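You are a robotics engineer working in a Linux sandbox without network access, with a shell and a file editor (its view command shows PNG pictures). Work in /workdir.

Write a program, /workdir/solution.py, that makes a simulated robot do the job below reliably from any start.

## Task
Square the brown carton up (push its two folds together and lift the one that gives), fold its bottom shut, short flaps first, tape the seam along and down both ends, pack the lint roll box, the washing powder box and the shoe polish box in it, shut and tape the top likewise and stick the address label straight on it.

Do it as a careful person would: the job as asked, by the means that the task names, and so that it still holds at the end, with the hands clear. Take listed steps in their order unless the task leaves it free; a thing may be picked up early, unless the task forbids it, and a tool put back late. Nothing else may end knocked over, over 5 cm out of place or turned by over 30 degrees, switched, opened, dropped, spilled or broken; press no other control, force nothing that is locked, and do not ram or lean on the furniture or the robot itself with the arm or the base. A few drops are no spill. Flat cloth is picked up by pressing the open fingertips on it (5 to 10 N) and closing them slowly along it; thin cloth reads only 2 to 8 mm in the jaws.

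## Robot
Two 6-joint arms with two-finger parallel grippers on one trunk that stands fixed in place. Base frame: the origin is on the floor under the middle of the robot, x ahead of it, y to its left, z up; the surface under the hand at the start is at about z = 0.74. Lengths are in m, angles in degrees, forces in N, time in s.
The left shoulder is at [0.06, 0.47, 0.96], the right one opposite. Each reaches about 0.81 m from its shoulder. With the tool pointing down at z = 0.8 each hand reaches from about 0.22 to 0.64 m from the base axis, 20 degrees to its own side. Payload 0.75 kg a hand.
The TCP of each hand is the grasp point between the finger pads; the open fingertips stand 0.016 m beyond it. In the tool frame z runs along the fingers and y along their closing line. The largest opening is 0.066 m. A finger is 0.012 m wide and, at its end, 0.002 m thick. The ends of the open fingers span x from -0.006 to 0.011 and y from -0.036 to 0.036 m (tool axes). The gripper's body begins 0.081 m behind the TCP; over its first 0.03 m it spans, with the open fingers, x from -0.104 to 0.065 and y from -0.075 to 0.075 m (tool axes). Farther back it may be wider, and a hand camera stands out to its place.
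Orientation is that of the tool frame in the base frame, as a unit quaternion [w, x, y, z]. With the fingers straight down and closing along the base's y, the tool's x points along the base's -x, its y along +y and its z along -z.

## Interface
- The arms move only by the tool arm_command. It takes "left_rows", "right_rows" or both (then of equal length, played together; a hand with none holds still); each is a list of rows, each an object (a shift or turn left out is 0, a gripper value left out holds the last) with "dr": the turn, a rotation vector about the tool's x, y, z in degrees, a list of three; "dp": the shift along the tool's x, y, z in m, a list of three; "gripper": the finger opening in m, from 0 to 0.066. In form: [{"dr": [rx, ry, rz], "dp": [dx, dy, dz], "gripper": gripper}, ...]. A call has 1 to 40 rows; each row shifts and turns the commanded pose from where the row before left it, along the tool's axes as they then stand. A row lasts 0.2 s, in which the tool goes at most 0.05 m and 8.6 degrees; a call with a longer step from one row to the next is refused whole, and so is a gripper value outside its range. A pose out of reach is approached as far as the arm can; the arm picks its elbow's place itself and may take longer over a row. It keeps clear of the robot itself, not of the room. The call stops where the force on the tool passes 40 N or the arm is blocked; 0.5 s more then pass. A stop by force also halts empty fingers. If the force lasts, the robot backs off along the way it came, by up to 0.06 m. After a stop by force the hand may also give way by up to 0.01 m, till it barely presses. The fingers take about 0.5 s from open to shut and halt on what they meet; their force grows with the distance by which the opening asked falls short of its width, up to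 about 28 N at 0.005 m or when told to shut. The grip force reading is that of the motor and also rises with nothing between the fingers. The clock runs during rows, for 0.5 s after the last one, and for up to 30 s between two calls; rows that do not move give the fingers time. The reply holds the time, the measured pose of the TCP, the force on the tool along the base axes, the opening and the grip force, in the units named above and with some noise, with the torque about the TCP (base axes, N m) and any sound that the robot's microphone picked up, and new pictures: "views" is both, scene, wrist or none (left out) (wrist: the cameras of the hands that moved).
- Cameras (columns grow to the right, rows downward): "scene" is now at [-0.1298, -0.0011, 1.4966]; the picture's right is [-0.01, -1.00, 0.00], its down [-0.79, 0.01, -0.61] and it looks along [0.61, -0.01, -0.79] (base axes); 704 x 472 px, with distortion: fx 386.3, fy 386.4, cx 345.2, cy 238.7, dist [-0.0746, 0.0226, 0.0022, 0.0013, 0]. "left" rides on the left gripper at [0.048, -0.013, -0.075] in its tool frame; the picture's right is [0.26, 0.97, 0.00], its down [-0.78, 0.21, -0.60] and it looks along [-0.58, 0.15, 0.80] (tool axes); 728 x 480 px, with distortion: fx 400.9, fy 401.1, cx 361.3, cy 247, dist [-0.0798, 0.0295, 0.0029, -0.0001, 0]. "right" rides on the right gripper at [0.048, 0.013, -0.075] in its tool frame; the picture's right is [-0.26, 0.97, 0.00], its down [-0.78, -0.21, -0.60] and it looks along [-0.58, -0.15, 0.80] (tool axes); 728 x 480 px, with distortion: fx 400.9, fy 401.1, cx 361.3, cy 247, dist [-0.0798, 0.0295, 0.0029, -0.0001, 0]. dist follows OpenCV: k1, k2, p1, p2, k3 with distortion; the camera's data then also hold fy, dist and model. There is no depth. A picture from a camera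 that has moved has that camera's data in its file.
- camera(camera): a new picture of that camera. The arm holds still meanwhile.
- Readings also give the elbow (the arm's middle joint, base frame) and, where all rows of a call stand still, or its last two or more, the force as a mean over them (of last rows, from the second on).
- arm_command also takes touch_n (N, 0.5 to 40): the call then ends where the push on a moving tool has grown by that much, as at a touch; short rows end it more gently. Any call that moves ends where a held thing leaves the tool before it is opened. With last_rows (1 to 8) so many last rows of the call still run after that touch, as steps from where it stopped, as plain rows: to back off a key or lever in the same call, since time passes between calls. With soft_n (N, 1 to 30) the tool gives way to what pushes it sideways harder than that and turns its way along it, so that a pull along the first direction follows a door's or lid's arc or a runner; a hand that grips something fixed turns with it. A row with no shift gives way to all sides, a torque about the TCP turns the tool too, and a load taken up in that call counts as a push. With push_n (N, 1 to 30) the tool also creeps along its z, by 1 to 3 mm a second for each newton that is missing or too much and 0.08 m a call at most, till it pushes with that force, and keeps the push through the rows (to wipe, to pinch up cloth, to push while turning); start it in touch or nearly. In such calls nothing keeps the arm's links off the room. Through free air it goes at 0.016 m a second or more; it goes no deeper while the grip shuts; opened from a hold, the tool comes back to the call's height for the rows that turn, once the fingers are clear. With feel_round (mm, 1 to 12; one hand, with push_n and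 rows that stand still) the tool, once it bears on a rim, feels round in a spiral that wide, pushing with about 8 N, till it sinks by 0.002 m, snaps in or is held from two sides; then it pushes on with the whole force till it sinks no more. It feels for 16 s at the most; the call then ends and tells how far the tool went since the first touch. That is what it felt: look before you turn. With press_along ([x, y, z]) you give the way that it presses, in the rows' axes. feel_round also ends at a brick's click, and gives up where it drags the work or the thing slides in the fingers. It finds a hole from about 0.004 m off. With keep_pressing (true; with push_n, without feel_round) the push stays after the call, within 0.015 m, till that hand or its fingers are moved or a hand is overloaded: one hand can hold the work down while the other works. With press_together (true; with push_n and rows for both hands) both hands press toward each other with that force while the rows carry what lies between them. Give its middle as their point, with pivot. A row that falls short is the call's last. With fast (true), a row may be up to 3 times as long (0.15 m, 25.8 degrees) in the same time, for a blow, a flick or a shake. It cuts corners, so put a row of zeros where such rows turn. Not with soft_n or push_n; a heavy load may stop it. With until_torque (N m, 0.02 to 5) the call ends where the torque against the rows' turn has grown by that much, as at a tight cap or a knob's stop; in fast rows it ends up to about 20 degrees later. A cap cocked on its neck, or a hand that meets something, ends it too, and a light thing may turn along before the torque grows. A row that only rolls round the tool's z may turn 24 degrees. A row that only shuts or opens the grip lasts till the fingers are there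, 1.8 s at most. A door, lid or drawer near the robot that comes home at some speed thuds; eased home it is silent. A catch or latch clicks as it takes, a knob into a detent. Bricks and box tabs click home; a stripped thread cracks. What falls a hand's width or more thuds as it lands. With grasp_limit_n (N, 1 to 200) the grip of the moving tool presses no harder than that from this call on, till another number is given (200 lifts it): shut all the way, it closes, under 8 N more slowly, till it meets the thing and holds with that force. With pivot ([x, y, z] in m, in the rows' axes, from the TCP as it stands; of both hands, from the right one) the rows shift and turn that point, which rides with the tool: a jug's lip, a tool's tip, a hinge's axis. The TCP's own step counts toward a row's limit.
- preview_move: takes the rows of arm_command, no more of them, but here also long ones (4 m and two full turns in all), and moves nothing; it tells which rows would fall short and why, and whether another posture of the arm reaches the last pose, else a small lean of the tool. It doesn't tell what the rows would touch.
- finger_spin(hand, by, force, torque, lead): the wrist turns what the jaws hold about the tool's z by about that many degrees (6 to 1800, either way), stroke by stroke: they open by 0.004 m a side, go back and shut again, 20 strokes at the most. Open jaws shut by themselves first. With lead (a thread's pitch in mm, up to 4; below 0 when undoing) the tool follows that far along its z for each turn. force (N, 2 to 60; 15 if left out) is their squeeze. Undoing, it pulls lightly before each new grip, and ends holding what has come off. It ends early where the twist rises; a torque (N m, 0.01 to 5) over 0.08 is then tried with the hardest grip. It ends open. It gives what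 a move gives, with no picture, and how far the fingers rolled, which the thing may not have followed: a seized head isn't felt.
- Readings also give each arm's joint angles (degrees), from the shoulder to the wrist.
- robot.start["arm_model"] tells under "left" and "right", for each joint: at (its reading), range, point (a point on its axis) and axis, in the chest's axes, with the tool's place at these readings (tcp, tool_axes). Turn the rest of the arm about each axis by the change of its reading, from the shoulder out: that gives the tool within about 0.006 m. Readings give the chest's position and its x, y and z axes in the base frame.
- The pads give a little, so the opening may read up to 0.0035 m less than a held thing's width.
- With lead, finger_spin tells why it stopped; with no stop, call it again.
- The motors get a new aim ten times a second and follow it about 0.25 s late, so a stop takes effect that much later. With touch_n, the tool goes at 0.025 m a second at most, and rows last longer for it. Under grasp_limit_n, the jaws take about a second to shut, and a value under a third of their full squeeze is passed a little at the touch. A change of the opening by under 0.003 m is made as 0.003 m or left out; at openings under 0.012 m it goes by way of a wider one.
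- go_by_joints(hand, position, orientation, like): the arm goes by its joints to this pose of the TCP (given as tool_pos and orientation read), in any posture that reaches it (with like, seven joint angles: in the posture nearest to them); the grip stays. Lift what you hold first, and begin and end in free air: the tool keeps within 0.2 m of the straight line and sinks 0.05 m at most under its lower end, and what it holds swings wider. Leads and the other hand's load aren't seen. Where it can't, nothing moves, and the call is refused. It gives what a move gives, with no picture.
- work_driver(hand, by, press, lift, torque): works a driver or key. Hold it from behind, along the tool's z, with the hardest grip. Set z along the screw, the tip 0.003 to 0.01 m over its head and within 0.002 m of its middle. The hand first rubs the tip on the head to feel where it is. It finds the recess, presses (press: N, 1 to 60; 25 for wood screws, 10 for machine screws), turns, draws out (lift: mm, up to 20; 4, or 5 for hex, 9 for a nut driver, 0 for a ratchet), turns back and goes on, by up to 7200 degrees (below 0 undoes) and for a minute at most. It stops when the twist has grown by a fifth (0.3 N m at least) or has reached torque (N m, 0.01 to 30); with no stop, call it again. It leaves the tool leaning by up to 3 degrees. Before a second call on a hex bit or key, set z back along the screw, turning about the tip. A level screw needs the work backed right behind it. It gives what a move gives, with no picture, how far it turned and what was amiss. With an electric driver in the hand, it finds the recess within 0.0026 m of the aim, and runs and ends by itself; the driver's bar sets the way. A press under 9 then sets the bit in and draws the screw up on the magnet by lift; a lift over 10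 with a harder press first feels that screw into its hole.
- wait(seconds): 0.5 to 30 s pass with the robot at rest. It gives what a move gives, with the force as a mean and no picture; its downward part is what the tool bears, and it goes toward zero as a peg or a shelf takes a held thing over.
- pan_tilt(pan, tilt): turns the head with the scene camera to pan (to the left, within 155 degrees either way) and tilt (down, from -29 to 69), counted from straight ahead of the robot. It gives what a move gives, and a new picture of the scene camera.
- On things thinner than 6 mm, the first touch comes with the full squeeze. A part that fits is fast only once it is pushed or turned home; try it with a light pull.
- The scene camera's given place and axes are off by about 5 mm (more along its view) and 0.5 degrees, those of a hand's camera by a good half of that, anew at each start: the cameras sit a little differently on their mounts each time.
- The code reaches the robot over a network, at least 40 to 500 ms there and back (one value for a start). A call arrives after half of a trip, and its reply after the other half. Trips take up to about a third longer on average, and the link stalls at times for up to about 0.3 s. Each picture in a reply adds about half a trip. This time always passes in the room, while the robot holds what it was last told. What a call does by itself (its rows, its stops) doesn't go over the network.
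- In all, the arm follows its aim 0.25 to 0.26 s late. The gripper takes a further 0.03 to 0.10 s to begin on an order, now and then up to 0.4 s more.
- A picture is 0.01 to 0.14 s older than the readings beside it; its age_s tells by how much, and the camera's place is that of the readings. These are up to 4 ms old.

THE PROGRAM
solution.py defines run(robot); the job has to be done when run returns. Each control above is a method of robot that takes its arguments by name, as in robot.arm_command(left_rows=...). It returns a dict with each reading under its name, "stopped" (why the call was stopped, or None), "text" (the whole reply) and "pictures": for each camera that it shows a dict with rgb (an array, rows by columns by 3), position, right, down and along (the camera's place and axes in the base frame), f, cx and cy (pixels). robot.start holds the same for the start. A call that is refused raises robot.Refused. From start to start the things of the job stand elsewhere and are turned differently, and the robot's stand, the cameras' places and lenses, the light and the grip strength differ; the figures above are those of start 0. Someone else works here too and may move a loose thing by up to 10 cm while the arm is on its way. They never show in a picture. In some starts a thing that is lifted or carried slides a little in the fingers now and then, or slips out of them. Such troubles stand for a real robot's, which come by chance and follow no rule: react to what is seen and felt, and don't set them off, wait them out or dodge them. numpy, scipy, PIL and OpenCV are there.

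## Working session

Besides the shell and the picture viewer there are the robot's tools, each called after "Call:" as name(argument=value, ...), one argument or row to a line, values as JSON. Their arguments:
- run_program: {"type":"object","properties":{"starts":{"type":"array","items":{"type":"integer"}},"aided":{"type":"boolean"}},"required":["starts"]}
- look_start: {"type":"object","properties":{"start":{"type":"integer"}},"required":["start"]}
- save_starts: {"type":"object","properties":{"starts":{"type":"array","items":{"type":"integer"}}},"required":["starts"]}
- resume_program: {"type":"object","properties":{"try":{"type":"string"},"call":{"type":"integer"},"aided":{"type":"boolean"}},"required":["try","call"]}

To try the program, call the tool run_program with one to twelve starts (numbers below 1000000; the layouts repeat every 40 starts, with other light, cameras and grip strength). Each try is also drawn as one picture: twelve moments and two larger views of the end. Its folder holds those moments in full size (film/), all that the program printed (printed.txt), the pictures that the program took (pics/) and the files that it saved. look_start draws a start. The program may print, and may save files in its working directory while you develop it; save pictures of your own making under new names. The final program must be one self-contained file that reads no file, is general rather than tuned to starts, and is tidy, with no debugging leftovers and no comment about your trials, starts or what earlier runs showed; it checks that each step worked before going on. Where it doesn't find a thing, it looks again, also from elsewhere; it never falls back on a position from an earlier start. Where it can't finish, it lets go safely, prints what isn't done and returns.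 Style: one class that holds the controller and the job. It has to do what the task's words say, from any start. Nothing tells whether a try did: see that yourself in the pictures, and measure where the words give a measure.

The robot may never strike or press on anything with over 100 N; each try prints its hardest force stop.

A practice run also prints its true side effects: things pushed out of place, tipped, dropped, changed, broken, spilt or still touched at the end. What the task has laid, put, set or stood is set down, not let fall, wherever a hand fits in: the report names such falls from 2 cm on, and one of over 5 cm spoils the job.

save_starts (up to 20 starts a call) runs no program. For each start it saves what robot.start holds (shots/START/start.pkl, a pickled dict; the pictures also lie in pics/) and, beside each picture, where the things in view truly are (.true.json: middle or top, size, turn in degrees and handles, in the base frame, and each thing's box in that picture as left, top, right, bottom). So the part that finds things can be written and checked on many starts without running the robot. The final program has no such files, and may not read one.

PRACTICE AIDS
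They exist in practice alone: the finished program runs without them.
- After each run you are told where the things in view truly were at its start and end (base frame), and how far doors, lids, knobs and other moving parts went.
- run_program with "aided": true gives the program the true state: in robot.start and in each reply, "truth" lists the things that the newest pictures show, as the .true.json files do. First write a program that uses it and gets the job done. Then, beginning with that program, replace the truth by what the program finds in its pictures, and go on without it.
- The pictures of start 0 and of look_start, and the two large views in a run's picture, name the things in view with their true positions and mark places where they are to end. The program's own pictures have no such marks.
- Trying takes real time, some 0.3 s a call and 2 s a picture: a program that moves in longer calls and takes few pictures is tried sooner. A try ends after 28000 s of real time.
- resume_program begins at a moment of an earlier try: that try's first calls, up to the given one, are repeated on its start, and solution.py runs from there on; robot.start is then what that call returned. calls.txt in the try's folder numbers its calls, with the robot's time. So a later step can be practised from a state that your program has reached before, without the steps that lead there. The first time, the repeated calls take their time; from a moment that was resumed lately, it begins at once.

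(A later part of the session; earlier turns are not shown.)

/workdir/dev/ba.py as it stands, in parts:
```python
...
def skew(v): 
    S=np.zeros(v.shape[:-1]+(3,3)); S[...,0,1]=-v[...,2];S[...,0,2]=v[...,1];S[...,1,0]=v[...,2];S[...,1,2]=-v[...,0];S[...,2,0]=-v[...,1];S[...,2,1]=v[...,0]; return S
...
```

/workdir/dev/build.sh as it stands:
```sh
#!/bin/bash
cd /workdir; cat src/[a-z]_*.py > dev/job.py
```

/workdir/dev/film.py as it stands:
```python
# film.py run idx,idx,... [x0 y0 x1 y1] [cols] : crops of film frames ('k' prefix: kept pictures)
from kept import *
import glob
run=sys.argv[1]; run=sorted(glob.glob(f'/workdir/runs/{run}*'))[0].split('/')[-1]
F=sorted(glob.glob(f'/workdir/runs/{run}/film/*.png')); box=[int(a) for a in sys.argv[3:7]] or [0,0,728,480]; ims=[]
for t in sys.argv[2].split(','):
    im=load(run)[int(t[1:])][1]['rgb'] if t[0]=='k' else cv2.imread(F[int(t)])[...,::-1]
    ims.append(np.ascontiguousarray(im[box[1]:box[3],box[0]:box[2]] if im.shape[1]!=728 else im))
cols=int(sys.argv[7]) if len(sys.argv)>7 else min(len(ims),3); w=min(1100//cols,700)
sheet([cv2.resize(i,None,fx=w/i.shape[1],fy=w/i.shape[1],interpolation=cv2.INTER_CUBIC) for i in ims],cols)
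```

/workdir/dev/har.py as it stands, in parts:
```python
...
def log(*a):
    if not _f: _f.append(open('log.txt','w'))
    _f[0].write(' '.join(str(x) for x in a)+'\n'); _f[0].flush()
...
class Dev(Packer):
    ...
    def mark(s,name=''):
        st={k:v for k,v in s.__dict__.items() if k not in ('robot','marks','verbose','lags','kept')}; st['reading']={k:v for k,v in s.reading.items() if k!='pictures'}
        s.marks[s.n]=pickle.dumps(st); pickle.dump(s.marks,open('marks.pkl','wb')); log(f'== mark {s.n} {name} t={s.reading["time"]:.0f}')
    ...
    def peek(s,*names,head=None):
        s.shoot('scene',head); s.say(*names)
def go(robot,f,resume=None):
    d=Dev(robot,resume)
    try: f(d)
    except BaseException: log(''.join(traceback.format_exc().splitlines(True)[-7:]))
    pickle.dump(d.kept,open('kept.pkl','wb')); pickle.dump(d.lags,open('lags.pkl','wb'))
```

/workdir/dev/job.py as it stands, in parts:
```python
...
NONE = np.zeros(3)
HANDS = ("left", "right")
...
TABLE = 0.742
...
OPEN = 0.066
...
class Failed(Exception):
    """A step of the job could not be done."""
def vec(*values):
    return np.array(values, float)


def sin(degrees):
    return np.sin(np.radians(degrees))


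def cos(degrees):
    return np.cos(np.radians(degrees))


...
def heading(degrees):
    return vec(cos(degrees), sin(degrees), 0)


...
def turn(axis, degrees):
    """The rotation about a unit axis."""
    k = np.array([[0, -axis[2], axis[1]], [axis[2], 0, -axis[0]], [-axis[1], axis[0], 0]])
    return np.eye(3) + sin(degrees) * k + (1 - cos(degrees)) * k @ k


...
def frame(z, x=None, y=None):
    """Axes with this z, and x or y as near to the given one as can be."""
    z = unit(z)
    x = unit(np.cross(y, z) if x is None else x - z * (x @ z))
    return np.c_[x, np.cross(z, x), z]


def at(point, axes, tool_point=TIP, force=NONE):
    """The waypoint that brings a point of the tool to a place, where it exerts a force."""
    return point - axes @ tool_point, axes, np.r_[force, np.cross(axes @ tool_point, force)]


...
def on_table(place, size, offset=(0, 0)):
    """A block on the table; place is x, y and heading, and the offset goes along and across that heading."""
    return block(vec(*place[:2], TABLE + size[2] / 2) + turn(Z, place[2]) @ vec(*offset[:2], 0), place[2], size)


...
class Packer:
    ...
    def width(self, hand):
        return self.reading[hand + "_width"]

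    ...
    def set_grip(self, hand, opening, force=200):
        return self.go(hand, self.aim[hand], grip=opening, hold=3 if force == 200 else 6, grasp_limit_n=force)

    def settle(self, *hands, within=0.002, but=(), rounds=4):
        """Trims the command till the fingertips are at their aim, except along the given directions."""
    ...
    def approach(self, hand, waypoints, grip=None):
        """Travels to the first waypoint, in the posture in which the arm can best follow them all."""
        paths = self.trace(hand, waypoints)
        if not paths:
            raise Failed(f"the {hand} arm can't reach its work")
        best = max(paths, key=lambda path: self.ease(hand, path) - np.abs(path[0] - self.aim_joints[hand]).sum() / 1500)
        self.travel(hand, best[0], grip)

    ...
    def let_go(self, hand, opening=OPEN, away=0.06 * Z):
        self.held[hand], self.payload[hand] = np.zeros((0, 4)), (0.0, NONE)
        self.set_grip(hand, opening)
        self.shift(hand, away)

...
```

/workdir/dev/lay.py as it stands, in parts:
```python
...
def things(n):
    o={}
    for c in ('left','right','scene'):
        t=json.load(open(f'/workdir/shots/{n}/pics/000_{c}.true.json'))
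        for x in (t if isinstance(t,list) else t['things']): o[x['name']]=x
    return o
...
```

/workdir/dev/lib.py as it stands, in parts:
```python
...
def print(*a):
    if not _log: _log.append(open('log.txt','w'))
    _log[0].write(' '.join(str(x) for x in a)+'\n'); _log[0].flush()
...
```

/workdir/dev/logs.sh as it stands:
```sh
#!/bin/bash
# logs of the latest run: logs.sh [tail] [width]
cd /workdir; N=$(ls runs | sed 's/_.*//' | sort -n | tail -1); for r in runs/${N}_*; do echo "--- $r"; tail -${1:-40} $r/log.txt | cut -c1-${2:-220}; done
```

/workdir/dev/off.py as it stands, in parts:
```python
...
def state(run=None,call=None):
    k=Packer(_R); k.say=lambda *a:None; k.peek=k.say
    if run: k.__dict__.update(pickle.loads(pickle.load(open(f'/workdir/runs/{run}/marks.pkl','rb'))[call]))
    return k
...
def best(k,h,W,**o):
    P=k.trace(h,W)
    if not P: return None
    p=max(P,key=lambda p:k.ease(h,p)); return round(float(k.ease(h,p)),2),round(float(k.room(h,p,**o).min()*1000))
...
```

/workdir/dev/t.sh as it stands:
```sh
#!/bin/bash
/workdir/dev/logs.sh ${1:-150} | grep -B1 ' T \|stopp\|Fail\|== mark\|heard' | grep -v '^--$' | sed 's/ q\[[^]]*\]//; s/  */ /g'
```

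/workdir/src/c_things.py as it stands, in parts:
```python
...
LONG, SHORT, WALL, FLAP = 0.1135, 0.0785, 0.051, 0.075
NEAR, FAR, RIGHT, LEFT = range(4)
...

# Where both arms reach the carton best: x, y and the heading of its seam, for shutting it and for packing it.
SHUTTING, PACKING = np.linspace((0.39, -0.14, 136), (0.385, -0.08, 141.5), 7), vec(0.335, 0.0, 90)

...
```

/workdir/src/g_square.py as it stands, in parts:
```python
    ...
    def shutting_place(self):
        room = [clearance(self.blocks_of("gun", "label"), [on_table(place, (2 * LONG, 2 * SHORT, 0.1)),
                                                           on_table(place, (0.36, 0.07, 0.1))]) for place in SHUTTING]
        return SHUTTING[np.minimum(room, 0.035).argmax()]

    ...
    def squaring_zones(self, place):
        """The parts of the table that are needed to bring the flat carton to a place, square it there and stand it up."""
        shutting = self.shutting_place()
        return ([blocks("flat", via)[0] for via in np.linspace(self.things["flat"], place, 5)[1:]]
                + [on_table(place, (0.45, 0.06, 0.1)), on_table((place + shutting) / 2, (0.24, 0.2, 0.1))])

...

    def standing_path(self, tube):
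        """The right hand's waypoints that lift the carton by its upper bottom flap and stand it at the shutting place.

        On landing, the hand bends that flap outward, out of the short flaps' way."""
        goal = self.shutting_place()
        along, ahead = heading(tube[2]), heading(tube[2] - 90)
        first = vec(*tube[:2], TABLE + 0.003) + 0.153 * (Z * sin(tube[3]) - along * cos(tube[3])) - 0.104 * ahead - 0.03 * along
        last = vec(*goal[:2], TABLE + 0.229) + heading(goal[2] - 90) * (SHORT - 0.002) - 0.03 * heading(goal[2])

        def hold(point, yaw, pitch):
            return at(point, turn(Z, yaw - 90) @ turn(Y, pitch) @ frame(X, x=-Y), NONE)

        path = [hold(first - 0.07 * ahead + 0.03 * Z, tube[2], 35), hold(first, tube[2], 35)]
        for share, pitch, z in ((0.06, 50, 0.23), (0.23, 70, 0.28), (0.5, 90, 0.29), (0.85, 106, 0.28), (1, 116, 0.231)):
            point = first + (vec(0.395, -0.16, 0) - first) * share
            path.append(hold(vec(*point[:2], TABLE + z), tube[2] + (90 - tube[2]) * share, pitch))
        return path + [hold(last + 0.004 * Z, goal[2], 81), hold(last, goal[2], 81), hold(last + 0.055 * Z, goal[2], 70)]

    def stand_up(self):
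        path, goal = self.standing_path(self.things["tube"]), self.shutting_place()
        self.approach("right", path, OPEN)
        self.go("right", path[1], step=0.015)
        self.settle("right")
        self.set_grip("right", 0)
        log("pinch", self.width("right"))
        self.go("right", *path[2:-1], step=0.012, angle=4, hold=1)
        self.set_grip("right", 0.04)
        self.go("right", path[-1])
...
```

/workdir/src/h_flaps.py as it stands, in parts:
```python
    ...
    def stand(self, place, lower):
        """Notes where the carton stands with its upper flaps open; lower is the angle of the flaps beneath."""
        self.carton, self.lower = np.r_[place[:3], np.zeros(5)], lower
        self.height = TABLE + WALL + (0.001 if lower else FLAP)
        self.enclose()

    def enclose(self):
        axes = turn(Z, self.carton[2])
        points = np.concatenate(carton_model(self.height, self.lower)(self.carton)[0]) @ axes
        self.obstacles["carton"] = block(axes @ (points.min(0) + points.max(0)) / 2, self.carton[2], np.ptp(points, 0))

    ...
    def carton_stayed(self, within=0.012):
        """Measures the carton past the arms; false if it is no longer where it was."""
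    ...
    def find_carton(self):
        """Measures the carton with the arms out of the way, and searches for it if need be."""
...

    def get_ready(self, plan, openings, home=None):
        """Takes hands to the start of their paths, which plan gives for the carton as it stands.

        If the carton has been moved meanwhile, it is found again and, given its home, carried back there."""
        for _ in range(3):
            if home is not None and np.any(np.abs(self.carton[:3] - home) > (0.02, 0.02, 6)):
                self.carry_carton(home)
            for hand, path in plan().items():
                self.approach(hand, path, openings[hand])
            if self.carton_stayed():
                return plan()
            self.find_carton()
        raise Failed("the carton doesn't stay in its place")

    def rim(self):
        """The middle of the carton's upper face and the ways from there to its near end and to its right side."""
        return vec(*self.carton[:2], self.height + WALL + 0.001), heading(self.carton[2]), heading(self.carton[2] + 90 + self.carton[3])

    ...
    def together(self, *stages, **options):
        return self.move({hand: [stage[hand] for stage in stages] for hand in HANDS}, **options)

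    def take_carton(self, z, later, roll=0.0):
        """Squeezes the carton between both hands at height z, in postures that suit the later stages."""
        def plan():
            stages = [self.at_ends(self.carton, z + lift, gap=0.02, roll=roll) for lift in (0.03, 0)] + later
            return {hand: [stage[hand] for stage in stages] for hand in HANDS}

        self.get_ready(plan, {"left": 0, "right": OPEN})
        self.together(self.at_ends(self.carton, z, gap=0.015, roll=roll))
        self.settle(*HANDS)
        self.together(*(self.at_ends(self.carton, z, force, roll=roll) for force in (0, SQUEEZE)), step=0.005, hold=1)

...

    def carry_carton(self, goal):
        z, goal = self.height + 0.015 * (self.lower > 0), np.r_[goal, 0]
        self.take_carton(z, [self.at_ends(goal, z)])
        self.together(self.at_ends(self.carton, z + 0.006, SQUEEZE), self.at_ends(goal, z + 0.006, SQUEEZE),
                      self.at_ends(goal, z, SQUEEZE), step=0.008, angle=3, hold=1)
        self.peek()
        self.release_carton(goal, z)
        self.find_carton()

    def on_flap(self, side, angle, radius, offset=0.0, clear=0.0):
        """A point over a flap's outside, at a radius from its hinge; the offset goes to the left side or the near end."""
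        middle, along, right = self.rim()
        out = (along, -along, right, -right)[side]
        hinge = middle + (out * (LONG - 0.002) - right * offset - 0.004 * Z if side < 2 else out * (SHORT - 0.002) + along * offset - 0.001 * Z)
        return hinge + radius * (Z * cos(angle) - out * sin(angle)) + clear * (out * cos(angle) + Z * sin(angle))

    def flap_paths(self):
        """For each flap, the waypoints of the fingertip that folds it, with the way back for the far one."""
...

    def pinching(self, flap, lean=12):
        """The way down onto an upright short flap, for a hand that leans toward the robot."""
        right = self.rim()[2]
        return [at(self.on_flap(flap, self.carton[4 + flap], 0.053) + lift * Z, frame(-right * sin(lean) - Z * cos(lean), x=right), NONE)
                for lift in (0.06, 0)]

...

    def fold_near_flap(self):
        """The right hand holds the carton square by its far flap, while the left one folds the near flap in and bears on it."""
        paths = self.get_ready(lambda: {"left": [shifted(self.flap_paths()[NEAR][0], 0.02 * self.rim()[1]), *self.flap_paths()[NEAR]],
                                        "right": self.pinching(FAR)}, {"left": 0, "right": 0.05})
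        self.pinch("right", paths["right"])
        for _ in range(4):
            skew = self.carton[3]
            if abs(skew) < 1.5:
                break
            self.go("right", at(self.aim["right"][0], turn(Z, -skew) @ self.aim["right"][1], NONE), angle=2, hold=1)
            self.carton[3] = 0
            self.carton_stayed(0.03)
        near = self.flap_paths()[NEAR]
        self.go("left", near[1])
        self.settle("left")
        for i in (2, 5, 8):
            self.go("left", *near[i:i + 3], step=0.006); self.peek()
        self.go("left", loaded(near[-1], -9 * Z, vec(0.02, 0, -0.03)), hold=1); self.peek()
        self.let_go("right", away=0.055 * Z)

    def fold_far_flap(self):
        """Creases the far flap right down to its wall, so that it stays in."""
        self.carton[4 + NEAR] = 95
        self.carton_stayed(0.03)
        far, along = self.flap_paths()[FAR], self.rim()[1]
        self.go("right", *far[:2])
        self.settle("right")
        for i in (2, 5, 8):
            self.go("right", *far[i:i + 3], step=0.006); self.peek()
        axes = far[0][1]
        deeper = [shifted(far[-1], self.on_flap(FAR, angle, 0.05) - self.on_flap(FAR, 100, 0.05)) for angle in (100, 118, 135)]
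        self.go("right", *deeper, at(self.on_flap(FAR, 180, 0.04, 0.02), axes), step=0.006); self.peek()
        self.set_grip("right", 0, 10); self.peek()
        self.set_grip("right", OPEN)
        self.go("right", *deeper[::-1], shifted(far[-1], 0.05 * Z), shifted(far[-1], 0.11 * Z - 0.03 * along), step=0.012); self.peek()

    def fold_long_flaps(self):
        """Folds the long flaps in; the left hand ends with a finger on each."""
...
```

Call:
resume_program(
  try="080_start0",
  call=117,
  aided=true,
)

```text
start 0: the program ran to its end; ended at 317 s after 74 calls; force stops 0; side effects: post carton left is still touched; post carton left bottom is still touched; post carton back bottom is still touched; picture: runs/084_start0/film.png
truly, at the start (base frame, m): brown carton middle [0.405, 0.005, 0.742], turned -90.0 degrees; lint roll box middle [0.595, 0.079, 0.763], turned 138.0 degrees; brown carton inside top [0.36, 0.005, 0.818], turned -90.0 degrees; washing powder box middle [0.629, -0.098, 0.76], turned 10.0 degrees; shoe polish box middle [0.6, -0.205, 0.758], turned -177.0 degrees; address label middle [0.55, 0.22, 0.815], turned -90.0 degrees; brown carton back bottom flap middle [0.316, -0.145, 0.751], turned to 0.0 degrees (shut 90.0, open 0.0); brown carton back wall middle [0.405, -0.145, 0.751], turned to 178.0 degrees (shut 90.0, open 0.0); brown carton left bottom flap middle [0.32, 0.04, 0.748], turned to 0.0 degrees (shut 90.0, open 0.0); brown carton front bottom flap middle [0.316, 0.005, 0.742], turned to 0.0 degrees (shut 90.0, open 0.0); brown carton back top flap middle [0.494, -0.145, 0.751], turned to 0.0 degrees (shut 90.0, open 0.0); brown carton left wall middle [0.405, 0.04, 0.748], turned to 2.0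 degrees (shut 90.0, open 0.0); brown carton left top flap middle [0.49, 0.04, 0.748], turned to 0.0 degrees (shut 90.0, open 0.0); brown carton front top flap middle [0.494, 0.005, 0.742], turned to 0.0 degrees (shut 90.0, open 0.0); label feeder middle [0.576, 0.22, 0.777], turned -90.0 degrees; red tape gun middle [0.444, -0.403, 0.769], turned 5.0 degrees
truly, at the end (base frame, m): brown carton middle [0.284, -0.144, 0.868], turned 0.0 degrees; lint roll box middle [0.595, 0.079, 0.763], turned 138.0 degrees; washing powder box middle [0.629, -0.098, 0.76], turned 10.0 degrees; shoe polish box middle [0.6, -0.205, 0.758], turned -177.0 degrees; address label middle [0.55, 0.22, 0.815], turned -90.0 degrees; brown carton back bottom flap middle [0.4, -0.047, 0.958], turned to 0.2 degrees (shut 90.0, open 0.0); brown carton front bottom flap middle [0.282, -0.142, 0.957], turned to 1.4 degrees (shut 90.0, open 0.0); brown carton back wall middle [0.402, -0.048, 0.869], turned to 142.6 degrees (shut 90.0, open 0.0); brown carton right bottom flap middle [0.452, -0.094, 0.956], turned to 1.8 degrees (shut 90.0, open 0.0); brown carton right wall middle [0.455, -0.097, 0.871], turned to 37.4 degrees (shut 90.0, open 0.0); brown carton left bottom flap middle [0.225, -0.087, 0.949], turned to -13.2 degrees (shut 90.0, open 0.0); brown carton left wall middle [0.232, -0.096, 0.866], turned to 37.4 degrees (shut 90.0, open 0.0); brown carton back top flap middle [0.405, -0.047, 0.78], turned to -4.1 degrees (shut 90.0, open 0.0); brown carton right top flap middle [0.457, -0.098, 0.786], turned to 0.0 degrees (shut 90.0, open 0.0); brown carton front top flap middle [0.286, -0.144, 0.779], turned to 2.9 degrees (shut 90.0, open 0.0); brown carton left top flap middle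 [0.234, -0.097, 0.781], turned to -0.5 degrees (shut 90.0, open 0.0)
truly, parts that move: brown carton back bottom flap turns from 90 (shut) to 0 (open) degrees: 0 at the start, -7.9 to 6.8 on the way, 0.2 at the end; brown carton back wall turns from 90 (shut) to 0 (open) degrees: 178 at the start, 98.9 to 178 on the way, 142.6 at the end; brown carton left bottom flap turns from 90 (shut) to 0 (open) degrees: 0 at the start, -13.2 to 3.3 on the way, -13.2 at the end; brown carton front bottom flap turns from 90 (shut) to 0 (open) degrees: 0 at the start, -0.5 to 1.7 on the way, 1.4 at the end; brown carton back top flap turns from 90 (shut) to 0 (open) degrees: 0 at the start, -4.1 to 4.4 on the way, -4.1 at the end; brown carton left wall turns from 90 (shut) to 0 (open) degrees: 2 at the start, 2 to 81.1 on the way, 37.4 at the end; brown carton left top flap turns from 90 (shut) to 0 (open) degrees: 0 at the start, -0.5 to 0 on the way, -0.5 at the end; brown carton front top flap turns from 90 (shut) to 0 (open) degrees: 0 at the start, -0.6 to 2.9 on the way, 2.9 at the end
```

```bash
cd /workdir; dev/t.sh
```

```text
carton [ 0.384 -0.113 136.097 -22.701 -0.851 2.598 -1.397 -1.491] 0.274695410830658 0.274695410830658
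#131 T carton:[0.314, -0.146, 0.866] y-44 t90 lw=68
== mark 131 stand t=229
stayed [ 0.384 -0.113 136.21 -22.817 -1.014 1.432 -1.652 -2.05 ] 0.23202743144168994
#137 T carton:[0.314, -0.146, 0.866] y-44 t90 lw=68
stayed [ 0.389 -0.115 135.796 3.007 3.76 4.261 3.697 3.668] 0.05127100663899376
#141 T carton:[0.313, -0.194, 0.87] y-29 t89 lw=75
#143 l [ 0.334 -0.023 0.964] e[ 0 -1 1] F[-2 5 1] w0.000
#144 T carton:[0.313, -0.194, 0.87] y-29 t90 lw=75
#145 l [ 0.349 -0.038 0.942] e[0 0 1] F[-2 4 2] w0.000
#146 T carton:[0.312, -0.198, 0.869] y-27 t90 lw=73
#147 l [ 0.356 -0.045 0.919] e[-1 1 -3] F[-1 1 2] w0.000
#148 T carton:[0.311, -0.201, 0.869] y-26 t90 lw=72
#149 l [ 0.355 -0.043 0.903] e[ 0 -1 12] F[-1 -1 2] w0.000
#150 T carton:[0.311, -0.201, 0.869] y-26 t90 lw=72
#152 r [ 0.464 -0.188 1.007] e[-1 -1 2] F[ 0 1 -4] w0.066
== mark 152 near t=260
stayed [ 0.396 -0.115 136.64 -1.492 111.642 10.049 0.408 10.72 ] 0.05046777492778003
#153 T carton:[0.31, -0.199, 0.866] y-25 t90 lw=72
#159 r [ 0.492 -0.185 0.977] e[ -5 1 -10] F[8 3 5] w0.066
#160 T carton:[0.304, -0.196, 0.866] y-24 t90 lw=72 rB=8
#161 r [ 0.479 -0.174 0.95 ] e[-8 6 -9] F[7 1 5] w0.065
#162 T carton:[0.283, -0.181, 0.866] y-21 t90 lw=67 rB=12
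#163 r [ 0.48 -0.173 0.921] e[-13 9 -11] F[ 6 -3 9] w0.065
#164 T KB=-5 carton:[0.278, -0.174, 0.866] y-20 t90 lB=3 lw=63 rB=15
#165 r [ 0.487 -0.169 0.907] e[ -9 -6 -31] F[ 0 -2 25] w0.065
#166 T KB=-4 KT=4 carton:[0.28, -0.171, 0.866] y-18 t90 lB=3 lw=61 rB=13
#167 r [ 0.485 -0.166 0.906] e[ -6 -9 -30] F[-4 -2 22] w0.000
#168 T KB=-6 KT=4 carton:[0.28, -0.171, 0.867] y-18 t90 lw=61 rB=16
#170 r [ 0.489 -0.183 1.025] e[ 0 -2 -5] F[-6 -4 -3] w0.066
#171 T KB=-4 carton:[0.288, -0.174, 0.866] y-11 t90 lw=60 rB=5
== mark 171 short t=287
#177 r [ 0.361 -0.155 0.958] e[-2 2 2] F[-2 -5 1] w0.000
#178 T KB=-3 carton:[0.286, -0.152, 0.866] y-1 t90 lw=44 rB=5
#179 r [ 0.373 -0.142 0.915] e[ 0 3 11] F[ 1 -1 3] w0.000
#180 T KB=-3 carton:[0.286, -0.145, 0.866] y4 t90 lw=37 rB=5
#183 l [ 0.392 -0.026 0.978] e[-5 -1 -5] F[ 1 -1 1] w0.066
#184 T carton:[0.295, -0.143, 0.866] y3 t90 lw=55 rB=3
#185 l [ 0.381 -0.046 0.96 ] e[-28 -17 -3] F[ 1 10 2] w0.066
#186 T carton:[0.286, -0.142, 0.866] y0 t89 lw=48
#187 l [ 0.365 -0.066 0.938] e[-23 -9 -13] F[ 3 2 10] w0.066
#188 T carton:[0.285, -0.142, 0.866] y0 t90 lB=-6 lw=37
#190 r [ 0.338 -0.174 0.977] e[ 0 -1 -1] F[ 4 3 -1] w0.000
#191 T KT=-4 carton:[0.284, -0.144, 0.868] y0 t91 fT=3 lB=-13 lw=37
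== mark 191 long t=317
```

```bash
cd /workdir; python - <<'E'
s=open('src/g_square.py').read()
i=s.index('    def standing_path('); 
s=s[:i]+'''    def standing_path(self, tube):
        """The right hand's waypoints that lift the carton by its upper bottom flap and stand it on its top flaps."""
        along, ahead = heading(tube[2]), heading(tube[2] - 90)
        first = vec(*tube[:2], TABLE + 0.003) + 0.153 * (Z * sin(tube[3]) - along * cos(tube[3])) - 0.104 * ahead
        last = vec(*STANDING[:2], 0) + SHORT * heading(STANDING[2] - 100)

        def hold(point, yaw, pitch):
            return at(point, turn(Z, yaw - 90) @ turn(Y, pitch) @ frame(X, x=-Y), NONE)

        path = [hold(first - 0.07 * ahead + 0.03 * Z, tube[2], 35), hold(first, tube[2], 35)]
        for share, pitch, z in ((0.06, 50, 0.23), (0.23, 70, 0.28), (0.5, 88, 0.285), (0.9, 100, 0.26), (1, 98, 0.236),
                                (1, 92, 0.229), (1, 85, 0.285)):
            point = first + (last - first) * share
            path.append(hold(vec(*point[:2], TABLE + z), tube[2] + (STANDING[2] - tube[2]) * share, pitch))
        return path

    def stand_up(self):
        path = self.standing_path(self.things["tube"])
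        self.approach("right", path, OPEN)
        self.pinch("right", path[:2])
        self.go("right", *path[2:-1], step=0.012, angle=4, hold=1)
        self.set_grip("right", 0.05)
        self.go("right", path[-1])
        self.stand(STANDING, 0)
        self.carton[3] = -12
        self.find_carton()
'''
s=s.replace("on_table((place + shutting) / 2, (0.24, 0.2, 0.1))","on_table((STANDING + shutting) / 2, (0.26, 0.2, 0.1))")
open('src/g_square.py','w').write(s)
s=open('src/c_things.py').read()
s=s.replace('''for shutting it and for packing it.
SHUTTING, PACKING = np.linspace((0.39, -0.14, 136), (0.385, -0.08, 141.5), 7), vec(0.335, 0.0, 90)''','''for standing it up, shutting and packing it.
STANDING, PACKING = vec(0.34, -0.08, 95), vec(0.335, 0.0, 90)
SHUTTING = np.linspace((0.39, -0.14, 136), (0.385, -0.08, 141.5), 7)''')
open('src/c_things.py','w').write(s)
s=open('src/h_flaps.py').read()
i=s.index('    def carry_carton('); j=s.index('    def on_flap(')
s=s[:i]+'''    def at_short_flaps(self, place, lift=0.0):
        """Waypoints that pinch both upright short flaps; the place is the carton's x, y, heading and skew."""
        centre, along = vec(*place[:2], self.height + WALL + 0.05 + lift), heading(place[2])
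        normal, right = heading(place[2] + place[3]), heading(place[2] + place[3] + 90)
        return {"left": at(centre + along * (LONG - 0.002) + normal * 0.012, frame(-normal * sin(18) - Z * cos(18), x=right), NONE),
                "right": at(centre - along * (LONG - 0.002), frame(-right * sin(12) - Z * cos(12), x=right), NONE)}

    def pinch(self, hand, path):
        self.go(hand, *path)
        self.settle(hand)
        self.set_grip(hand, 0)
        log("pinch", self.width(hand))

    def carry_carton(self, goal):
        """Carries the open carton to a goal by its short flaps and sets it square; the right hand keeps its hold."""
        def plan():
            stages = [self.at_short_flaps(*stage) for stage in ((self.carton, 0.06), (self.carton,), ((*goal, 0),), ((*goal, 0), 0.06))]
            return {hand: [stage[hand] for stage in stages] for hand in HANDS}

        for hand, path in self.get_ready(plan, 0.05).items():
            self.pinch(hand, path[:2])
        place = vec(*goal, 0 if self.lower else 4)
        self.together(self.at_short_flaps(self.carton, 0.006), self.at_short_flaps(place, 0.006), self.at_short_flaps(place),
                      step=0.008, angle=3, hold=1)
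        self.carton[:4] = place
        self.peek()
        self.let_go("left", 0.05)
        self.enclose()

'''+s[j:]
i=s.index('    def get_ready('); j=s.index('    def rim(')
s=s[:i]+'''    def get_ready(self, plan, *openings):
        """Takes hands to the start of the paths that plan gives, and again if the carton has been moved meanwhile."""
        for _ in range(3):
            for (hand, path), opening in zip(plan().items(), itertools.cycle(openings)):
                self.approach(hand, path, opening)
            if self.carton_stayed():
                return plan()
            self.find_carton()
        raise Failed("the carton doesn't stay in its place")

'''+s[j:]
s=s.replace('self.get_ready(plan, {"left": 0, "right": OPEN})','self.get_ready(plan, 0, OPEN)')
i=s.index('    def pinching('); j=s.index('        self.settle("left")\n')
s=s[:i]+'''    def fold_near_flap(self):
        """While the right hand holds the carton by its far flap, the left one folds the near flap in and bears on it."""
        self.approach("left", self.flap_paths()[NEAR], 0)
        assert self.carton_stayed(0.03)
        near = self.flap_paths()[NEAR]
        self.go("left", *near[:2])
'''+s[j:]
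s=s.replace('''        self.carton[4 + NEAR] = 95
        self.carton_stayed(0.03)''','''        self.carton[4 + NEAR] = 95
        assert self.carton_stayed(0.03)''')
open('src/h_flaps.py','w').write(s)
E
dev/build.sh; cat > tmp/q.py <<'E'
import sys; sys.path.insert(0,'/workdir/dev')
from off import *
k=state('077_start0',112)
W=k.standing_path(k.things['tube']); print(best(k,'right',W,ignore=['carton']))
for lower,p in ((0,(*STANDING,-20)),(90,(*PACKING,0))):
  k.stand(p,lower)
  for g in (0,6):
    goal=SHUTTING[g]; S=[k.at_short_flaps(*s) for s in ((p, 0.06), (p,), ((*goal, 0),), ((*goal, 0), 0.06))]
    print([best(k,h,[s[h] for s in S],ignore=['carton']) for h in HANDS])
E
python tmp/q.py; cat > solution.py <<'E'
import sys; sys.path.insert(0,'/workdir/dev')
from har import *
def f(d):
    d.stand_up(); d.mark('stand'); d.verbose=1; d.carry_carton(d.shutting_place()); d.mark('carried'); d.fold_near_flap(); d.mark('near'); d.fold_far_flap(); d.mark('short')
    assert d.truth['right bottom flap']['now']>80
    d.fold_long_flaps(); d.peek(); d.mark('long')
def run(robot): go(robot,f,('080_start0',117))
E
```

```text
(0.69, 53)
[(0.97, 168), (1.0, 173)]
[(1.0, 159), (1.0, 173)]
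[(1.0, 123), (1.0, 131)]
[(1.0, 112), (1.0, 138)]
```

Call:
resume_program(
  try="080_start0",
  call=117,
  aided=true,
)

```text
start 0: the program ran to its end; ended at 265 s after 32 calls; force stops 0; side effects: post carton right bottom is still touched; picture: runs/085_start0/film.png
truly, at the start (base frame, m): brown carton middle [0.405, 0.005, 0.742], turned -90.0 degrees; lint roll box middle [0.595, 0.079, 0.763], turned 138.0 degrees; brown carton inside top [0.36, 0.005, 0.818], turned -90.0 degrees; washing powder box middle [0.629, -0.098, 0.76], turned 10.0 degrees; shoe polish box middle [0.6, -0.205, 0.758], turned -177.0 degrees; address label middle [0.55, 0.22, 0.815], turned -90.0 degrees; brown carton back bottom flap middle [0.316, -0.145, 0.751], turned to 0.0 degrees (shut 90.0, open 0.0); brown carton back wall middle [0.405, -0.145, 0.751], turned to 178.0 degrees (shut 90.0, open 0.0); brown carton left bottom flap middle [0.32, 0.04, 0.748], turned to 0.0 degrees (shut 90.0, open 0.0); brown carton front bottom flap middle [0.316, 0.005, 0.742], turned to 0.0 degrees (shut 90.0, open 0.0); brown carton back top flap middle [0.494, -0.145, 0.751], turned to 0.0 degrees (shut 90.0, open 0.0); brown carton left wall middle [0.405, 0.04, 0.748], turned to 2.0 degrees (shut 90.0, open 0.0); brown carton left top flap middle [0.49, 0.04, 0.748], turned to 0.0 degrees (shut 90.0, open 0.0); brown carton front top flap middle [0.494, 0.005, 0.742], turned to 0.0 degrees (shut 90.0, open 0.0); label feeder middle [0.576, 0.22, 0.777], turned -90.0 degrees; red tape gun middle [0.444, -0.403, 0.769], turned 5.0 degrees
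truly, at the end (base frame, m): brown carton middle [0.325, -0.24, 0.883], turned -34.0 degrees; lint roll box middle [0.595, 0.079, 0.763], turned 138.0 degrees; brown carton inside top [0.363, -0.172, 0.926], turned -34.0 degrees; washing powder box middle [0.629, -0.098, 0.76], turned 10.0 degrees; shoe polish box middle [0.6, -0.205, 0.758], turned -177.0 degrees; address label middle [0.55, 0.22, 0.815], turned -90.0 degrees; brown carton right bottom flap middle [0.461, -0.237, 0.983], turned to -7.6 degrees (shut 90.0, open 0.0); brown carton right wall middle [0.466, -0.242, 0.899], turned to 84.2 degrees (shut 90.0, open 0.0); brown carton left bottom flap middle [0.272, -0.11, 0.952], turned to -0.8 degrees (shut 90.0, open 0.0); brown carton back bottom flap middle [0.416, -0.108, 0.97], turned to -8.8 degrees (shut 90.0, open 0.0); brown carton back wall middle [0.423, -0.121, 0.883], turned to 95.8 degrees (shut 90.0, open 0.0); brown carton right top flap middle [0.475, -0.249, 0.815], turned to 0.0 degrees (shut 90.0, open 0.0); brown carton front bottom flap middle [0.316, -0.231, 0.971], turned to 0.1 degrees (shut 90.0, open 0.0); brown carton left wall middle [0.282, -0.119, 0.868], turned to 84.2 degrees (shut 90.0, open 0.0); brown carton back top flap middle [0.432, -0.13, 0.795], turned to 1.4 degrees (shut 90.0, open 0.0); brown carton front top flap middle [0.335, -0.247, 0.796], turned to 1.3 degrees (shut 90.0, open 0.0)
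truly, parts that move: brown carton back bottom flap turns from 90 (shut) to 0 (open) degrees: 0 at the start, -8.8 to 0 on the way, -8.8 at the end; brown carton back wall turns from 90 (shut) to 0 (open) degrees: 178 at the start, 81.2 to 178 on the way, 95.8 at the end; brown carton left bottom flap turns from 90 (shut) to 0 (open) degrees: 0 at the start, -7.8 to 0 on the way, -0.8 at the end; brown carton front bottom flap turns from 90 (shut) to 0 (open) degrees: 0 at the start, 0 to 0.1 on the way, 0.1 at the end; brown carton back top flap turns from 90 (shut) to 0 (open) degrees: 0 at the start, 0 to 2.4 on the way, 1.4 at the end; brown carton left wall turns from 90 (shut) to 0 (open) degrees: 2 at the start, 2 to 98.8 on the way, 84.2 at the end; brown carton left top flap turns from 90 (shut) to 0 (open) degrees: 0 at the start, 0 to 0 on the way, 0 at the end; brown carton front top flap turns from 90 (shut) to 0 (open) degrees: 0 at the start, 0 to 1.3 on the way, 1.3 at the end
```

```bash
cd /workdir; dev/t.sh
```

```text
carton [ 0.344 -0.077 94.962 -21.075 -1.173 4.384 -2.496 -9.44 ] 0.18313091933110276 0.21709072575223168
#129 T carton:[0.269, -0.056, 0.866] y-85 t90 lw=72
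== mark 129 stand t=222
stayed [ 0.344 -0.078 94.832 -21.451 -1.345 4.61 -2.065 -9.158] 0.21854617151894742
#135 T KB=-9 carton:[0.269, -0.056, 0.866] y-85 t90 lw=72
#141 l [ 0.305 -0.058 0.95 ] e[-2 -1 4] F[ 2 -4 3] w0.002 r [ 0.469 -0.215 0.954] e[ 1 -2 -1] F[-1 1 2] w0.003 q[ 30 18 84 4 67 -21]
#142 T KB=-9 carton:[0.343, -0.215, 0.882] y-49 t89 lB=-8 lw=99 rB=-8
#144 l [ 0.305 -0.057 1.013] e[-2 -3 2] F[-4 10 -4] w0.050
== mark 144 carried t=255
stayed [ 0.355 -0.167 145.567 -4.93 2.291 -3.326 -12.931 -13.871] 0.0735952926996647
#149 T KB=-9 carton:[0.325, -0.24, 0.883] y-34 t91 lw=84 rB=-8
```

```bash
cd /workdir; grep '^#1\(3[6-9]\|4[0-9]\) [lr]\|pinch' runs/085_start0/log.txt | cut -c1-190;  python dev/film.py 085 k1,k2,k3 230 20 560 340 3
```

```text
pinch 0.0163
#136 l [0.332 0.039 0.957] e[ 2  2 -2] F[0 0 1] w0.050 q[51 24 76 16 71 31]
#137 l [0.333 0.04  0.954] e[1 1 0] F[ 1 -1  2] w0.050 q[51 24 76 16 70 30]
#138 l [0.334 0.04  0.951] e[1 0 3] F[-2  2  0] w0.003 q[51 24 76 16 70 30]
pinch 0.0026
#139 r [ 0.354 -0.189  0.954] e[ 0 -1  0] F[0 0 2] w0.050 q[ 49   8  98 -12  69  70]
#140 r [ 0.357 -0.192  0.952] e[-2  3  2] F[ 2 -1  1] w0.003 q[ 49   8  99 -12  69  70]
pinch 0.0026
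#141 l [ 0.305 -0.058  0.95 ] e[-2 -1  4] F[ 2 -4  3] w0.002 q[ 68  35  58  -9  71 119] r [ 0.469 -0.215  0.954] e[ 1 -2 -1] F[-1  1  2] w0.003 q[ 30  18  84   4  67 -21]
#143 l [ 0.305 -0.058  0.95 ] e[-2 -1  4] F[0 0 0] w0.050 q[ 68  35  58  -9  71 119]
#144 l [ 0.305 -0.057  1.013] e[-2 -3  2] F[-4 10 -4] w0.050 q[ 68  36  44  -9  84 118]
#145 l [ 0.305 -0.057  1.014] e[-2 -3  1] F[-4  7 -3] w0.000 q[ 68  36  44  -9  84 118]
#146 l [ 0.377 -0.007  1.072] e[-72 -53 -57] F[ 0  0 -2] w0.000 q[ 61  33  40 -12  88 128]
#147 l [ 0.314 -0.023  1.006] e[ -5 -40  13] F[ 3 -6  0] w0.000 q[ 71  11 103 -64  26  77]
```

View /workdir/tmp/m.png

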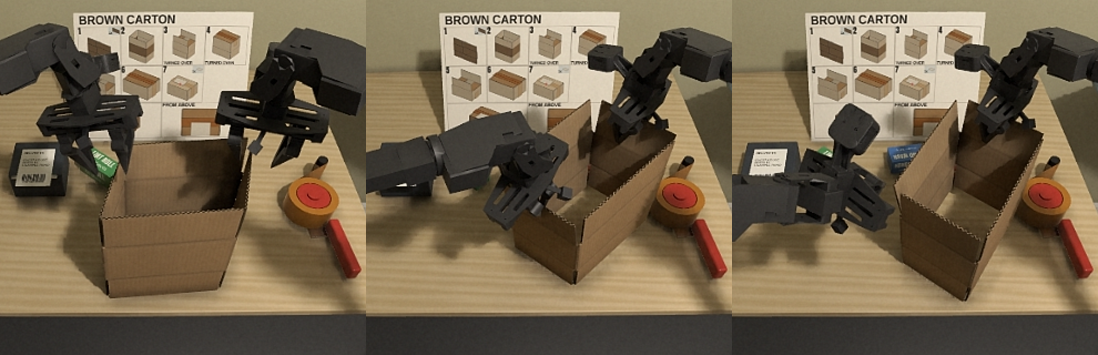

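```bash
cd /workdir; python - <<'E'
s=open('src/h_flaps.py').read()
s=s.replace('''        for hand, path in self.get_ready(plan, 0.05).items():
''','''        for hand, path in reversed(self.get_ready(plan, 0.05).items()):
''').replace("0 if self.lower else 4","0 if self.lower else 2")
open('src/h_flaps.py','w').write(s)
E
dev/build.sh; cat > solution.py <<'E'
import sys; sys.path.insert(0,'/workdir/dev')
from har import *
def f(d):
    d.verbose=1; d.carry_carton(d.shutting_place()); d.mark('carried'); d.fold_near_flap(); d.mark('near'); d.fold_far_flap(); d.mark('short')
    assert d.truth['right bottom flap']['now']>80
    d.fold_long_flaps(); d.peek(); d.mark('long')
def run(robot): go(robot,f,('085_start0',129))
E
```

```text
(no output)
```

Call:
resume_program(
  try="085_start0",
  call=129,
  aided=true,
)

```text
start 0: the program ran to its end; ended at 273 s after 33 calls; force stops 0; side effects: post carton left bottom is still touched; post carton back bottom is still touched; picture: runs/086_start0/film.png
truly, at the start (base frame, m): brown carton middle [0.405, 0.005, 0.742], turned -90.0 degrees; lint roll box middle [0.595, 0.079, 0.763], turned 138.0 degrees; brown carton inside top [0.36, 0.005, 0.818], turned -90.0 degrees; washing powder box middle [0.629, -0.098, 0.76], turned 10.0 degrees; shoe polish box middle [0.6, -0.205, 0.758], turned -177.0 degrees; address label middle [0.55, 0.22, 0.815], turned -90.0 degrees; brown carton back bottom flap middle [0.316, -0.145, 0.751], turned to 0.0 degrees (shut 90.0, open 0.0); brown carton back wall middle [0.405, -0.145, 0.751], turned to 178.0 degrees (shut 90.0, open 0.0); brown carton left bottom flap middle [0.32, 0.04, 0.748], turned to 0.0 degrees (shut 90.0, open 0.0);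 brown carton front bottom flap middle [0.316, 0.005, 0.742], turned to 0.0 degrees (shut 90.0, open 0.0); brown carton back top flap middle [0.494, -0.145, 0.751], turned to 0.0 degrees (shut 90.0, open 0.0); brown carton left wall middle [0.405, 0.04, 0.748], turned to 2.0 degrees (shut 90.0, open 0.0); brown carton left top flap middle [0.49, 0.04, 0.748], turned to 0.0 degrees (shut 90.0, open 0.0); brown carton front top flap middle [0.494, 0.005, 0.742], turned to 0.0 degrees (shut 90.0, open 0.0); label feeder middle [0.576, 0.22, 0.777], turned -90.0 degrees; red tape gun middle [0.444, -0.403, 0.769], turned 5.0 degrees
truly, at the end (base frame, m): brown carton middle [0.32, -0.244, 0.866], turned -24.0 degrees; lint roll box middle [0.595, 0.079, 0.763], turned 138.0 degrees; brown carton inside top [0.351, -0.174, 0.911], turned -24.0 degrees; washing powder box middle [0.629, -0.098, 0.76], turned 10.0 degrees; shoe polish box middle [0.6, -0.205, 0.758], turned -177.0 degrees; address label middle [0.55, 0.22, 0.815], turned -90.0 degrees; brown carton right bottom flap middle [0.478, -0.238, 0.951], turned to 1.2 degrees (shut 90.0, open 0.0); brown carton left bottom flap middle [0.277, -0.149, 0.951], turned to 4.2 degrees (shut 90.0, open 0.0); brown carton back bottom flap middle [0.438, -0.129, 0.953], turned to -20.1 degrees (shut 90.0, open 0.0); brown carton left wall middle [0.275, -0.147, 0.866], turned to 65.6 degrees (shut 90.0, open 0.0); brown carton back wall middle [0.433, -0.141, 0.866], turned to 114.4 degrees (shut 90.0, open 0.0); brown carton front bottom flap middle [0.32, -0.244, 0.955], turned to 0.1 degrees (shut 90.0, open 0.0); brown carton right wall middle [0.479, -0.238, 0.866], turned to 65.6 degrees (shut 90.0, open 0.0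); brown carton left top flap middle [0.275, -0.147, 0.781], turned to 0.0 degrees (shut 90.0, open 0.0); brown carton back top flap middle [0.434, -0.139, 0.778], turned to -2.5 degrees (shut 90.0, open 0.0); brown carton front top flap middle [0.321, -0.243, 0.778], turned to 2.4 degrees (shut 90.0, open 0.0)
truly, parts that move: brown carton back bottom flap turns from 90 (shut) to 0 (open) degrees: 0 at the start, -20.1 to 0 on the way, -20.1 at the end; brown carton back wall turns from 90 (shut) to 0 (open) degrees: 178 at the start, 85.6 to 178 on the way, 114.4 at the end; brown carton left bottom flap turns from 90 (shut) to 0 (open) degrees: 0 at the start, -14.2 to 4.2 on the way, 4.2 at the end; brown carton front bottom flap turns from 90 (shut) to 0 (open) degrees: 0 at the start, 0 to 0.1 on the way, 0.1 at the end; brown carton back top flap turns from 90 (shut) to 0 (open) degrees: 0 at the start, -3.2 to 2.4 on the way, -2.5 at the end; brown carton left wall turns from 90 (shut) to 0 (open) degrees: 2 at the start, 2 to 94.4 on the way, 65.6 at the end; brown carton left top flap turns from 90 (shut) to 0 (open) degrees: 0 at the start, 0 to 0 on the way, 0 at the end; brown carton front top flap turns from 90 (shut) to 0 (open) degrees: 0 at the start, 0 to 2.8 on the way, 2.4 at the end
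```

```bash
cd /workdir; dev/t.sh
```

```text
stayed [ 0.344 -0.078 94.832 -21.331 -1.315 4.61 -2.05 -9.038] 0.21974377984485738
#135 T KB=-9 carton:[0.269, -0.056, 0.866] y-85 t90 lw=72
#141 l [ 0.303 -0.059 0.952] e[0 0 3] F[ 1 -3 4] w0.003 r [ 0.47 -0.215 0.955] e[ 0 -2 -1] F[-1 0 5] w0.002 q[ 30 18 84 4 66 -19]
#142 T KB=-9 carton:[0.341, -0.2, 0.866] y-47 t90 lB=-14 lw=94
#144 l [ 0.303 -0.058 1.013] e[-1 -2 2] F[-4 10 -4] w0.050
== mark 144 carried t=250
stayed [ 0.384 -0.151 140.071 -3.125 -1.045 -0.887 0.586 -5.612] 0.17065808696908735
#149 T KB=-9 carton:[0.333, -0.209, 0.866] y-40 t90 lw=88
#152 l [ 0.331 -0.065 0.965] e[-1 -1 1] F[-4 6 2] w0.000
#153 T KB=-9 carton:[0.321, -0.23, 0.867] y-28 t90 lw=75
#154 l [ 0.336 -0.085 0.952] e[10 5 -9] F[-6 8 7] w0.000
#155 T KB=-15 carton:[0.32, -0.239, 0.866] y-25 t90 lB=3 lw=70
#156 l [ 0.34 -0.1 0.947] e[ 13 14 -31] F[-8 6 18] w0.000
#157 T KB=-17 KT=-3 carton:[0.32, -0.244, 0.866] y-24 t90 fT=3 lB=4 lw=66
#158 l [ 0.339 -0.099 0.941] e[ 14 13 -25] F[-5 2 20] w0.000
#159 T KB=-20 KT=-3 carton:[0.32, -0.244, 0.866] y-24 t90 lB=4 lw=66
#161 r [ 0.47 -0.217 1.007] e[1 0 2] F[ 1 1 -2] w0.066
== mark 161 near t=273
stayed [ 0.382 -0.149 131.273 3.092 96.225 -11.849 11.47 -20.837] 0.04998168884457023
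#162 T KB=-20 carton:[0.32, -0.244, 0.866] y-24 t90 lB=4 lw=66
```

```bash
cd /workdir; grep '^#1\(4[5-9]\|5[0-2]\) [lr]' runs/086_start0/log.txt | cut -c1-190;  python dev/film.py 086 k2,k3 260 70 500 330 2; head -c 2500 runs/048_start0/log.txt | sed 's/array//g; s/  */ /g' | cut -c1-200
```

```text
#145 l [ 0.303 -0.058  1.014] e[-1 -1  1] F[-1  2  1] w0.000 q[ 68  36  44  -8  84 115]
#146 l [ 0.377 -0.007  1.072] e[-72 -53 -56] F[ 1 -1 -3] w0.000 q[ 60  32  41 -11  87 126]
#147 l [ 0.314 -0.024  1.006] e[ -5 -38  13] F[ 2 -6  0] w0.000 q[ 71  11 103 -63  25  76]
#150 l [ 0.299 -0.044  0.971] e[2 1 0] F[ 0 -1  1] w0.000 q[ 76  17 101 -74  31  93]
#151 l [ 0.301 -0.042  0.969] e[1 0 2] F[0 0 2] w0.000 q[ 76  17 101 -74  31  92]
#152 l [ 0.331 -0.065  0.965] e[-1 -1  1] F[-4  6  2] w0.000 q[ 73  23  94 -71  29  87]
branch left [ 37. -0. 137. 118. 66. -143.] [ 40. 12. 119. 57. 37. -5.] margin 22 minq4 37.0
jgo left [ 4. -13. 106. 0. 87. 4.] [ 37. -0. 137. 118. 66. -143.]
branch right [ 29. 12. 119. -69. -68. 44.] [ 37. 21. 112. -92. -42. 58.] margin 34 minq4 42.0
jgo right [ 12. -21. 104. -0. 97. 12.] [ 29. 12. 119. -69. -68. 44.]
#104 T KB=-15.7 Kw=97.1 brown carton:[0.261, 0.014, 0.866] y-91.0 t90 fB=0.2 fT=0.9 inside:[0.337, 0.012, 0.911] y-91.0 tNone lB=1.0 lT=0.5 lw=82.9 rB=0.1 rT=0.0 rw=82.9
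 ([-0.8, 0.9, 8.9], ([ 2., 2., -6.])) ([0.1, -0.9, 4.2], ([-0., -0., -6.]))
#105 T KB=-15.7 Kw=97.1 brown carton:[0.261, 0.014, 0.866] y-91.0 t90 fB=0.2 fT=0.9 inside:[0.337, 0.012, 0.911] y-91.0 tNone lB=9.5 lT=0.5 lw=82.9 rB=6.9 rT=0.0 rw=82.9
 ([-1.9, 2.7, 7.6], ([ 3., -0., -4.])) ([-3.1, -3.8, 5.0], ([-2., 4., -5.]))
#106 T KB=-15.7 Kw=97.1 brown carton:[0.261, 0.014, 0.866] y-91.0 t90 fB=0.2 fT=0.4 inside:[0.338, 0.012, 0.911] y-91.0 tNone lB=19.0 lT=0.5 lw=82.9 rB=14.6 rT=0.0 rw=82.9
 ([-3.4, 4.4, 6.3], ([ 3., -1., -2.])) ([-4.0, -5.0, 4.3], ([-4., 7., -4.]))
#107 T KB=-15.7 Kw=96.4 brown carton:[0.262, 0.013, 0.866] y-91.0 t90 fB=-0.5 fT=0.1 inside:[0.339, 0.011, 0.911] y-91.0 tNone lB=27.5 lT=0.5 lw=83.6 rB=22.5 rT=0.0 rw=83.6
 ([-2.7, 3.9, 5.9], ([ 4., -2., -2.])) ([-2.1, -5.1, 5.2], ([-6., 6., -4.]))
#108 T KB=-15.7 KT=1.6 Kw=95.9 brown carton:[0.261, 0.012, 0.866] y-91.0 t90 fB=-1.5 fT=0.5 inside:[0.338, 0.011, 0.911] y-91.0 tNone lB=38.5 lT=0.5 rB=31.6 rT=0.0 rw=84.1
 ([-1.4, 2.3, 5.7], ([ 5., -0., -1.])) ([-1.8, -4.1, 5.6], ([-6., 5., -6.]))
#109 T KB=-15.7 KT=0.5 Kw=95.3 brown carton:[0.26, 0.012, 0.866] y-92.0 t90 fB=-2.2 fT=1.2 inside:[0.337, 0.01, 0.911] y-92.0 tNone lB=48.0 lT=0.5 rB=41.2 rT=0.0 rw=84.7
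 ([-3.9, 3.9, 6.3], ([ 6., -0., -2.])) ([-0.7, -3.0, 6.4], ([-4., 4., -8.]))
#110 T KB=-15.7 KT=-0.2 Kw=92.7 brown carton:[0.259, 0.007, 0.866] y-92.0 t90 fB=-1.2 fT=1.4 inside:[0.336, 0.004, 0.911] y-92.0 tNone lB=53.4 lT=0.5 rB=52.7 rT=0.0 rw=87.3
 ([-2.0, 5.4, 9.9], ([ 4., 0., -7.])) ([-0.7, -0.4, 5.8], ([-2., 2., -8.]))
#111 T KB=-15.7 KT=0.3 Kw=90.4 brown carton:[0.259, 0.001, 0.866] y-92.0 t90 fB=-0.8 fT=1.0 inside:[0.336, -0.002, 0.911] y-92.0 tNone lB=65.1 lT=0.5 rB=63.3 rT=0.0 rw=89.5
 ([-1.9, 5.5, 6.1], ([ 2., -1., -5.])) ([-3.3, -4.6, 6.6], ([-1., 2., -8.]))
#112 T KB=-15.9 KT=0.5 Kw=92.9 brown c
```

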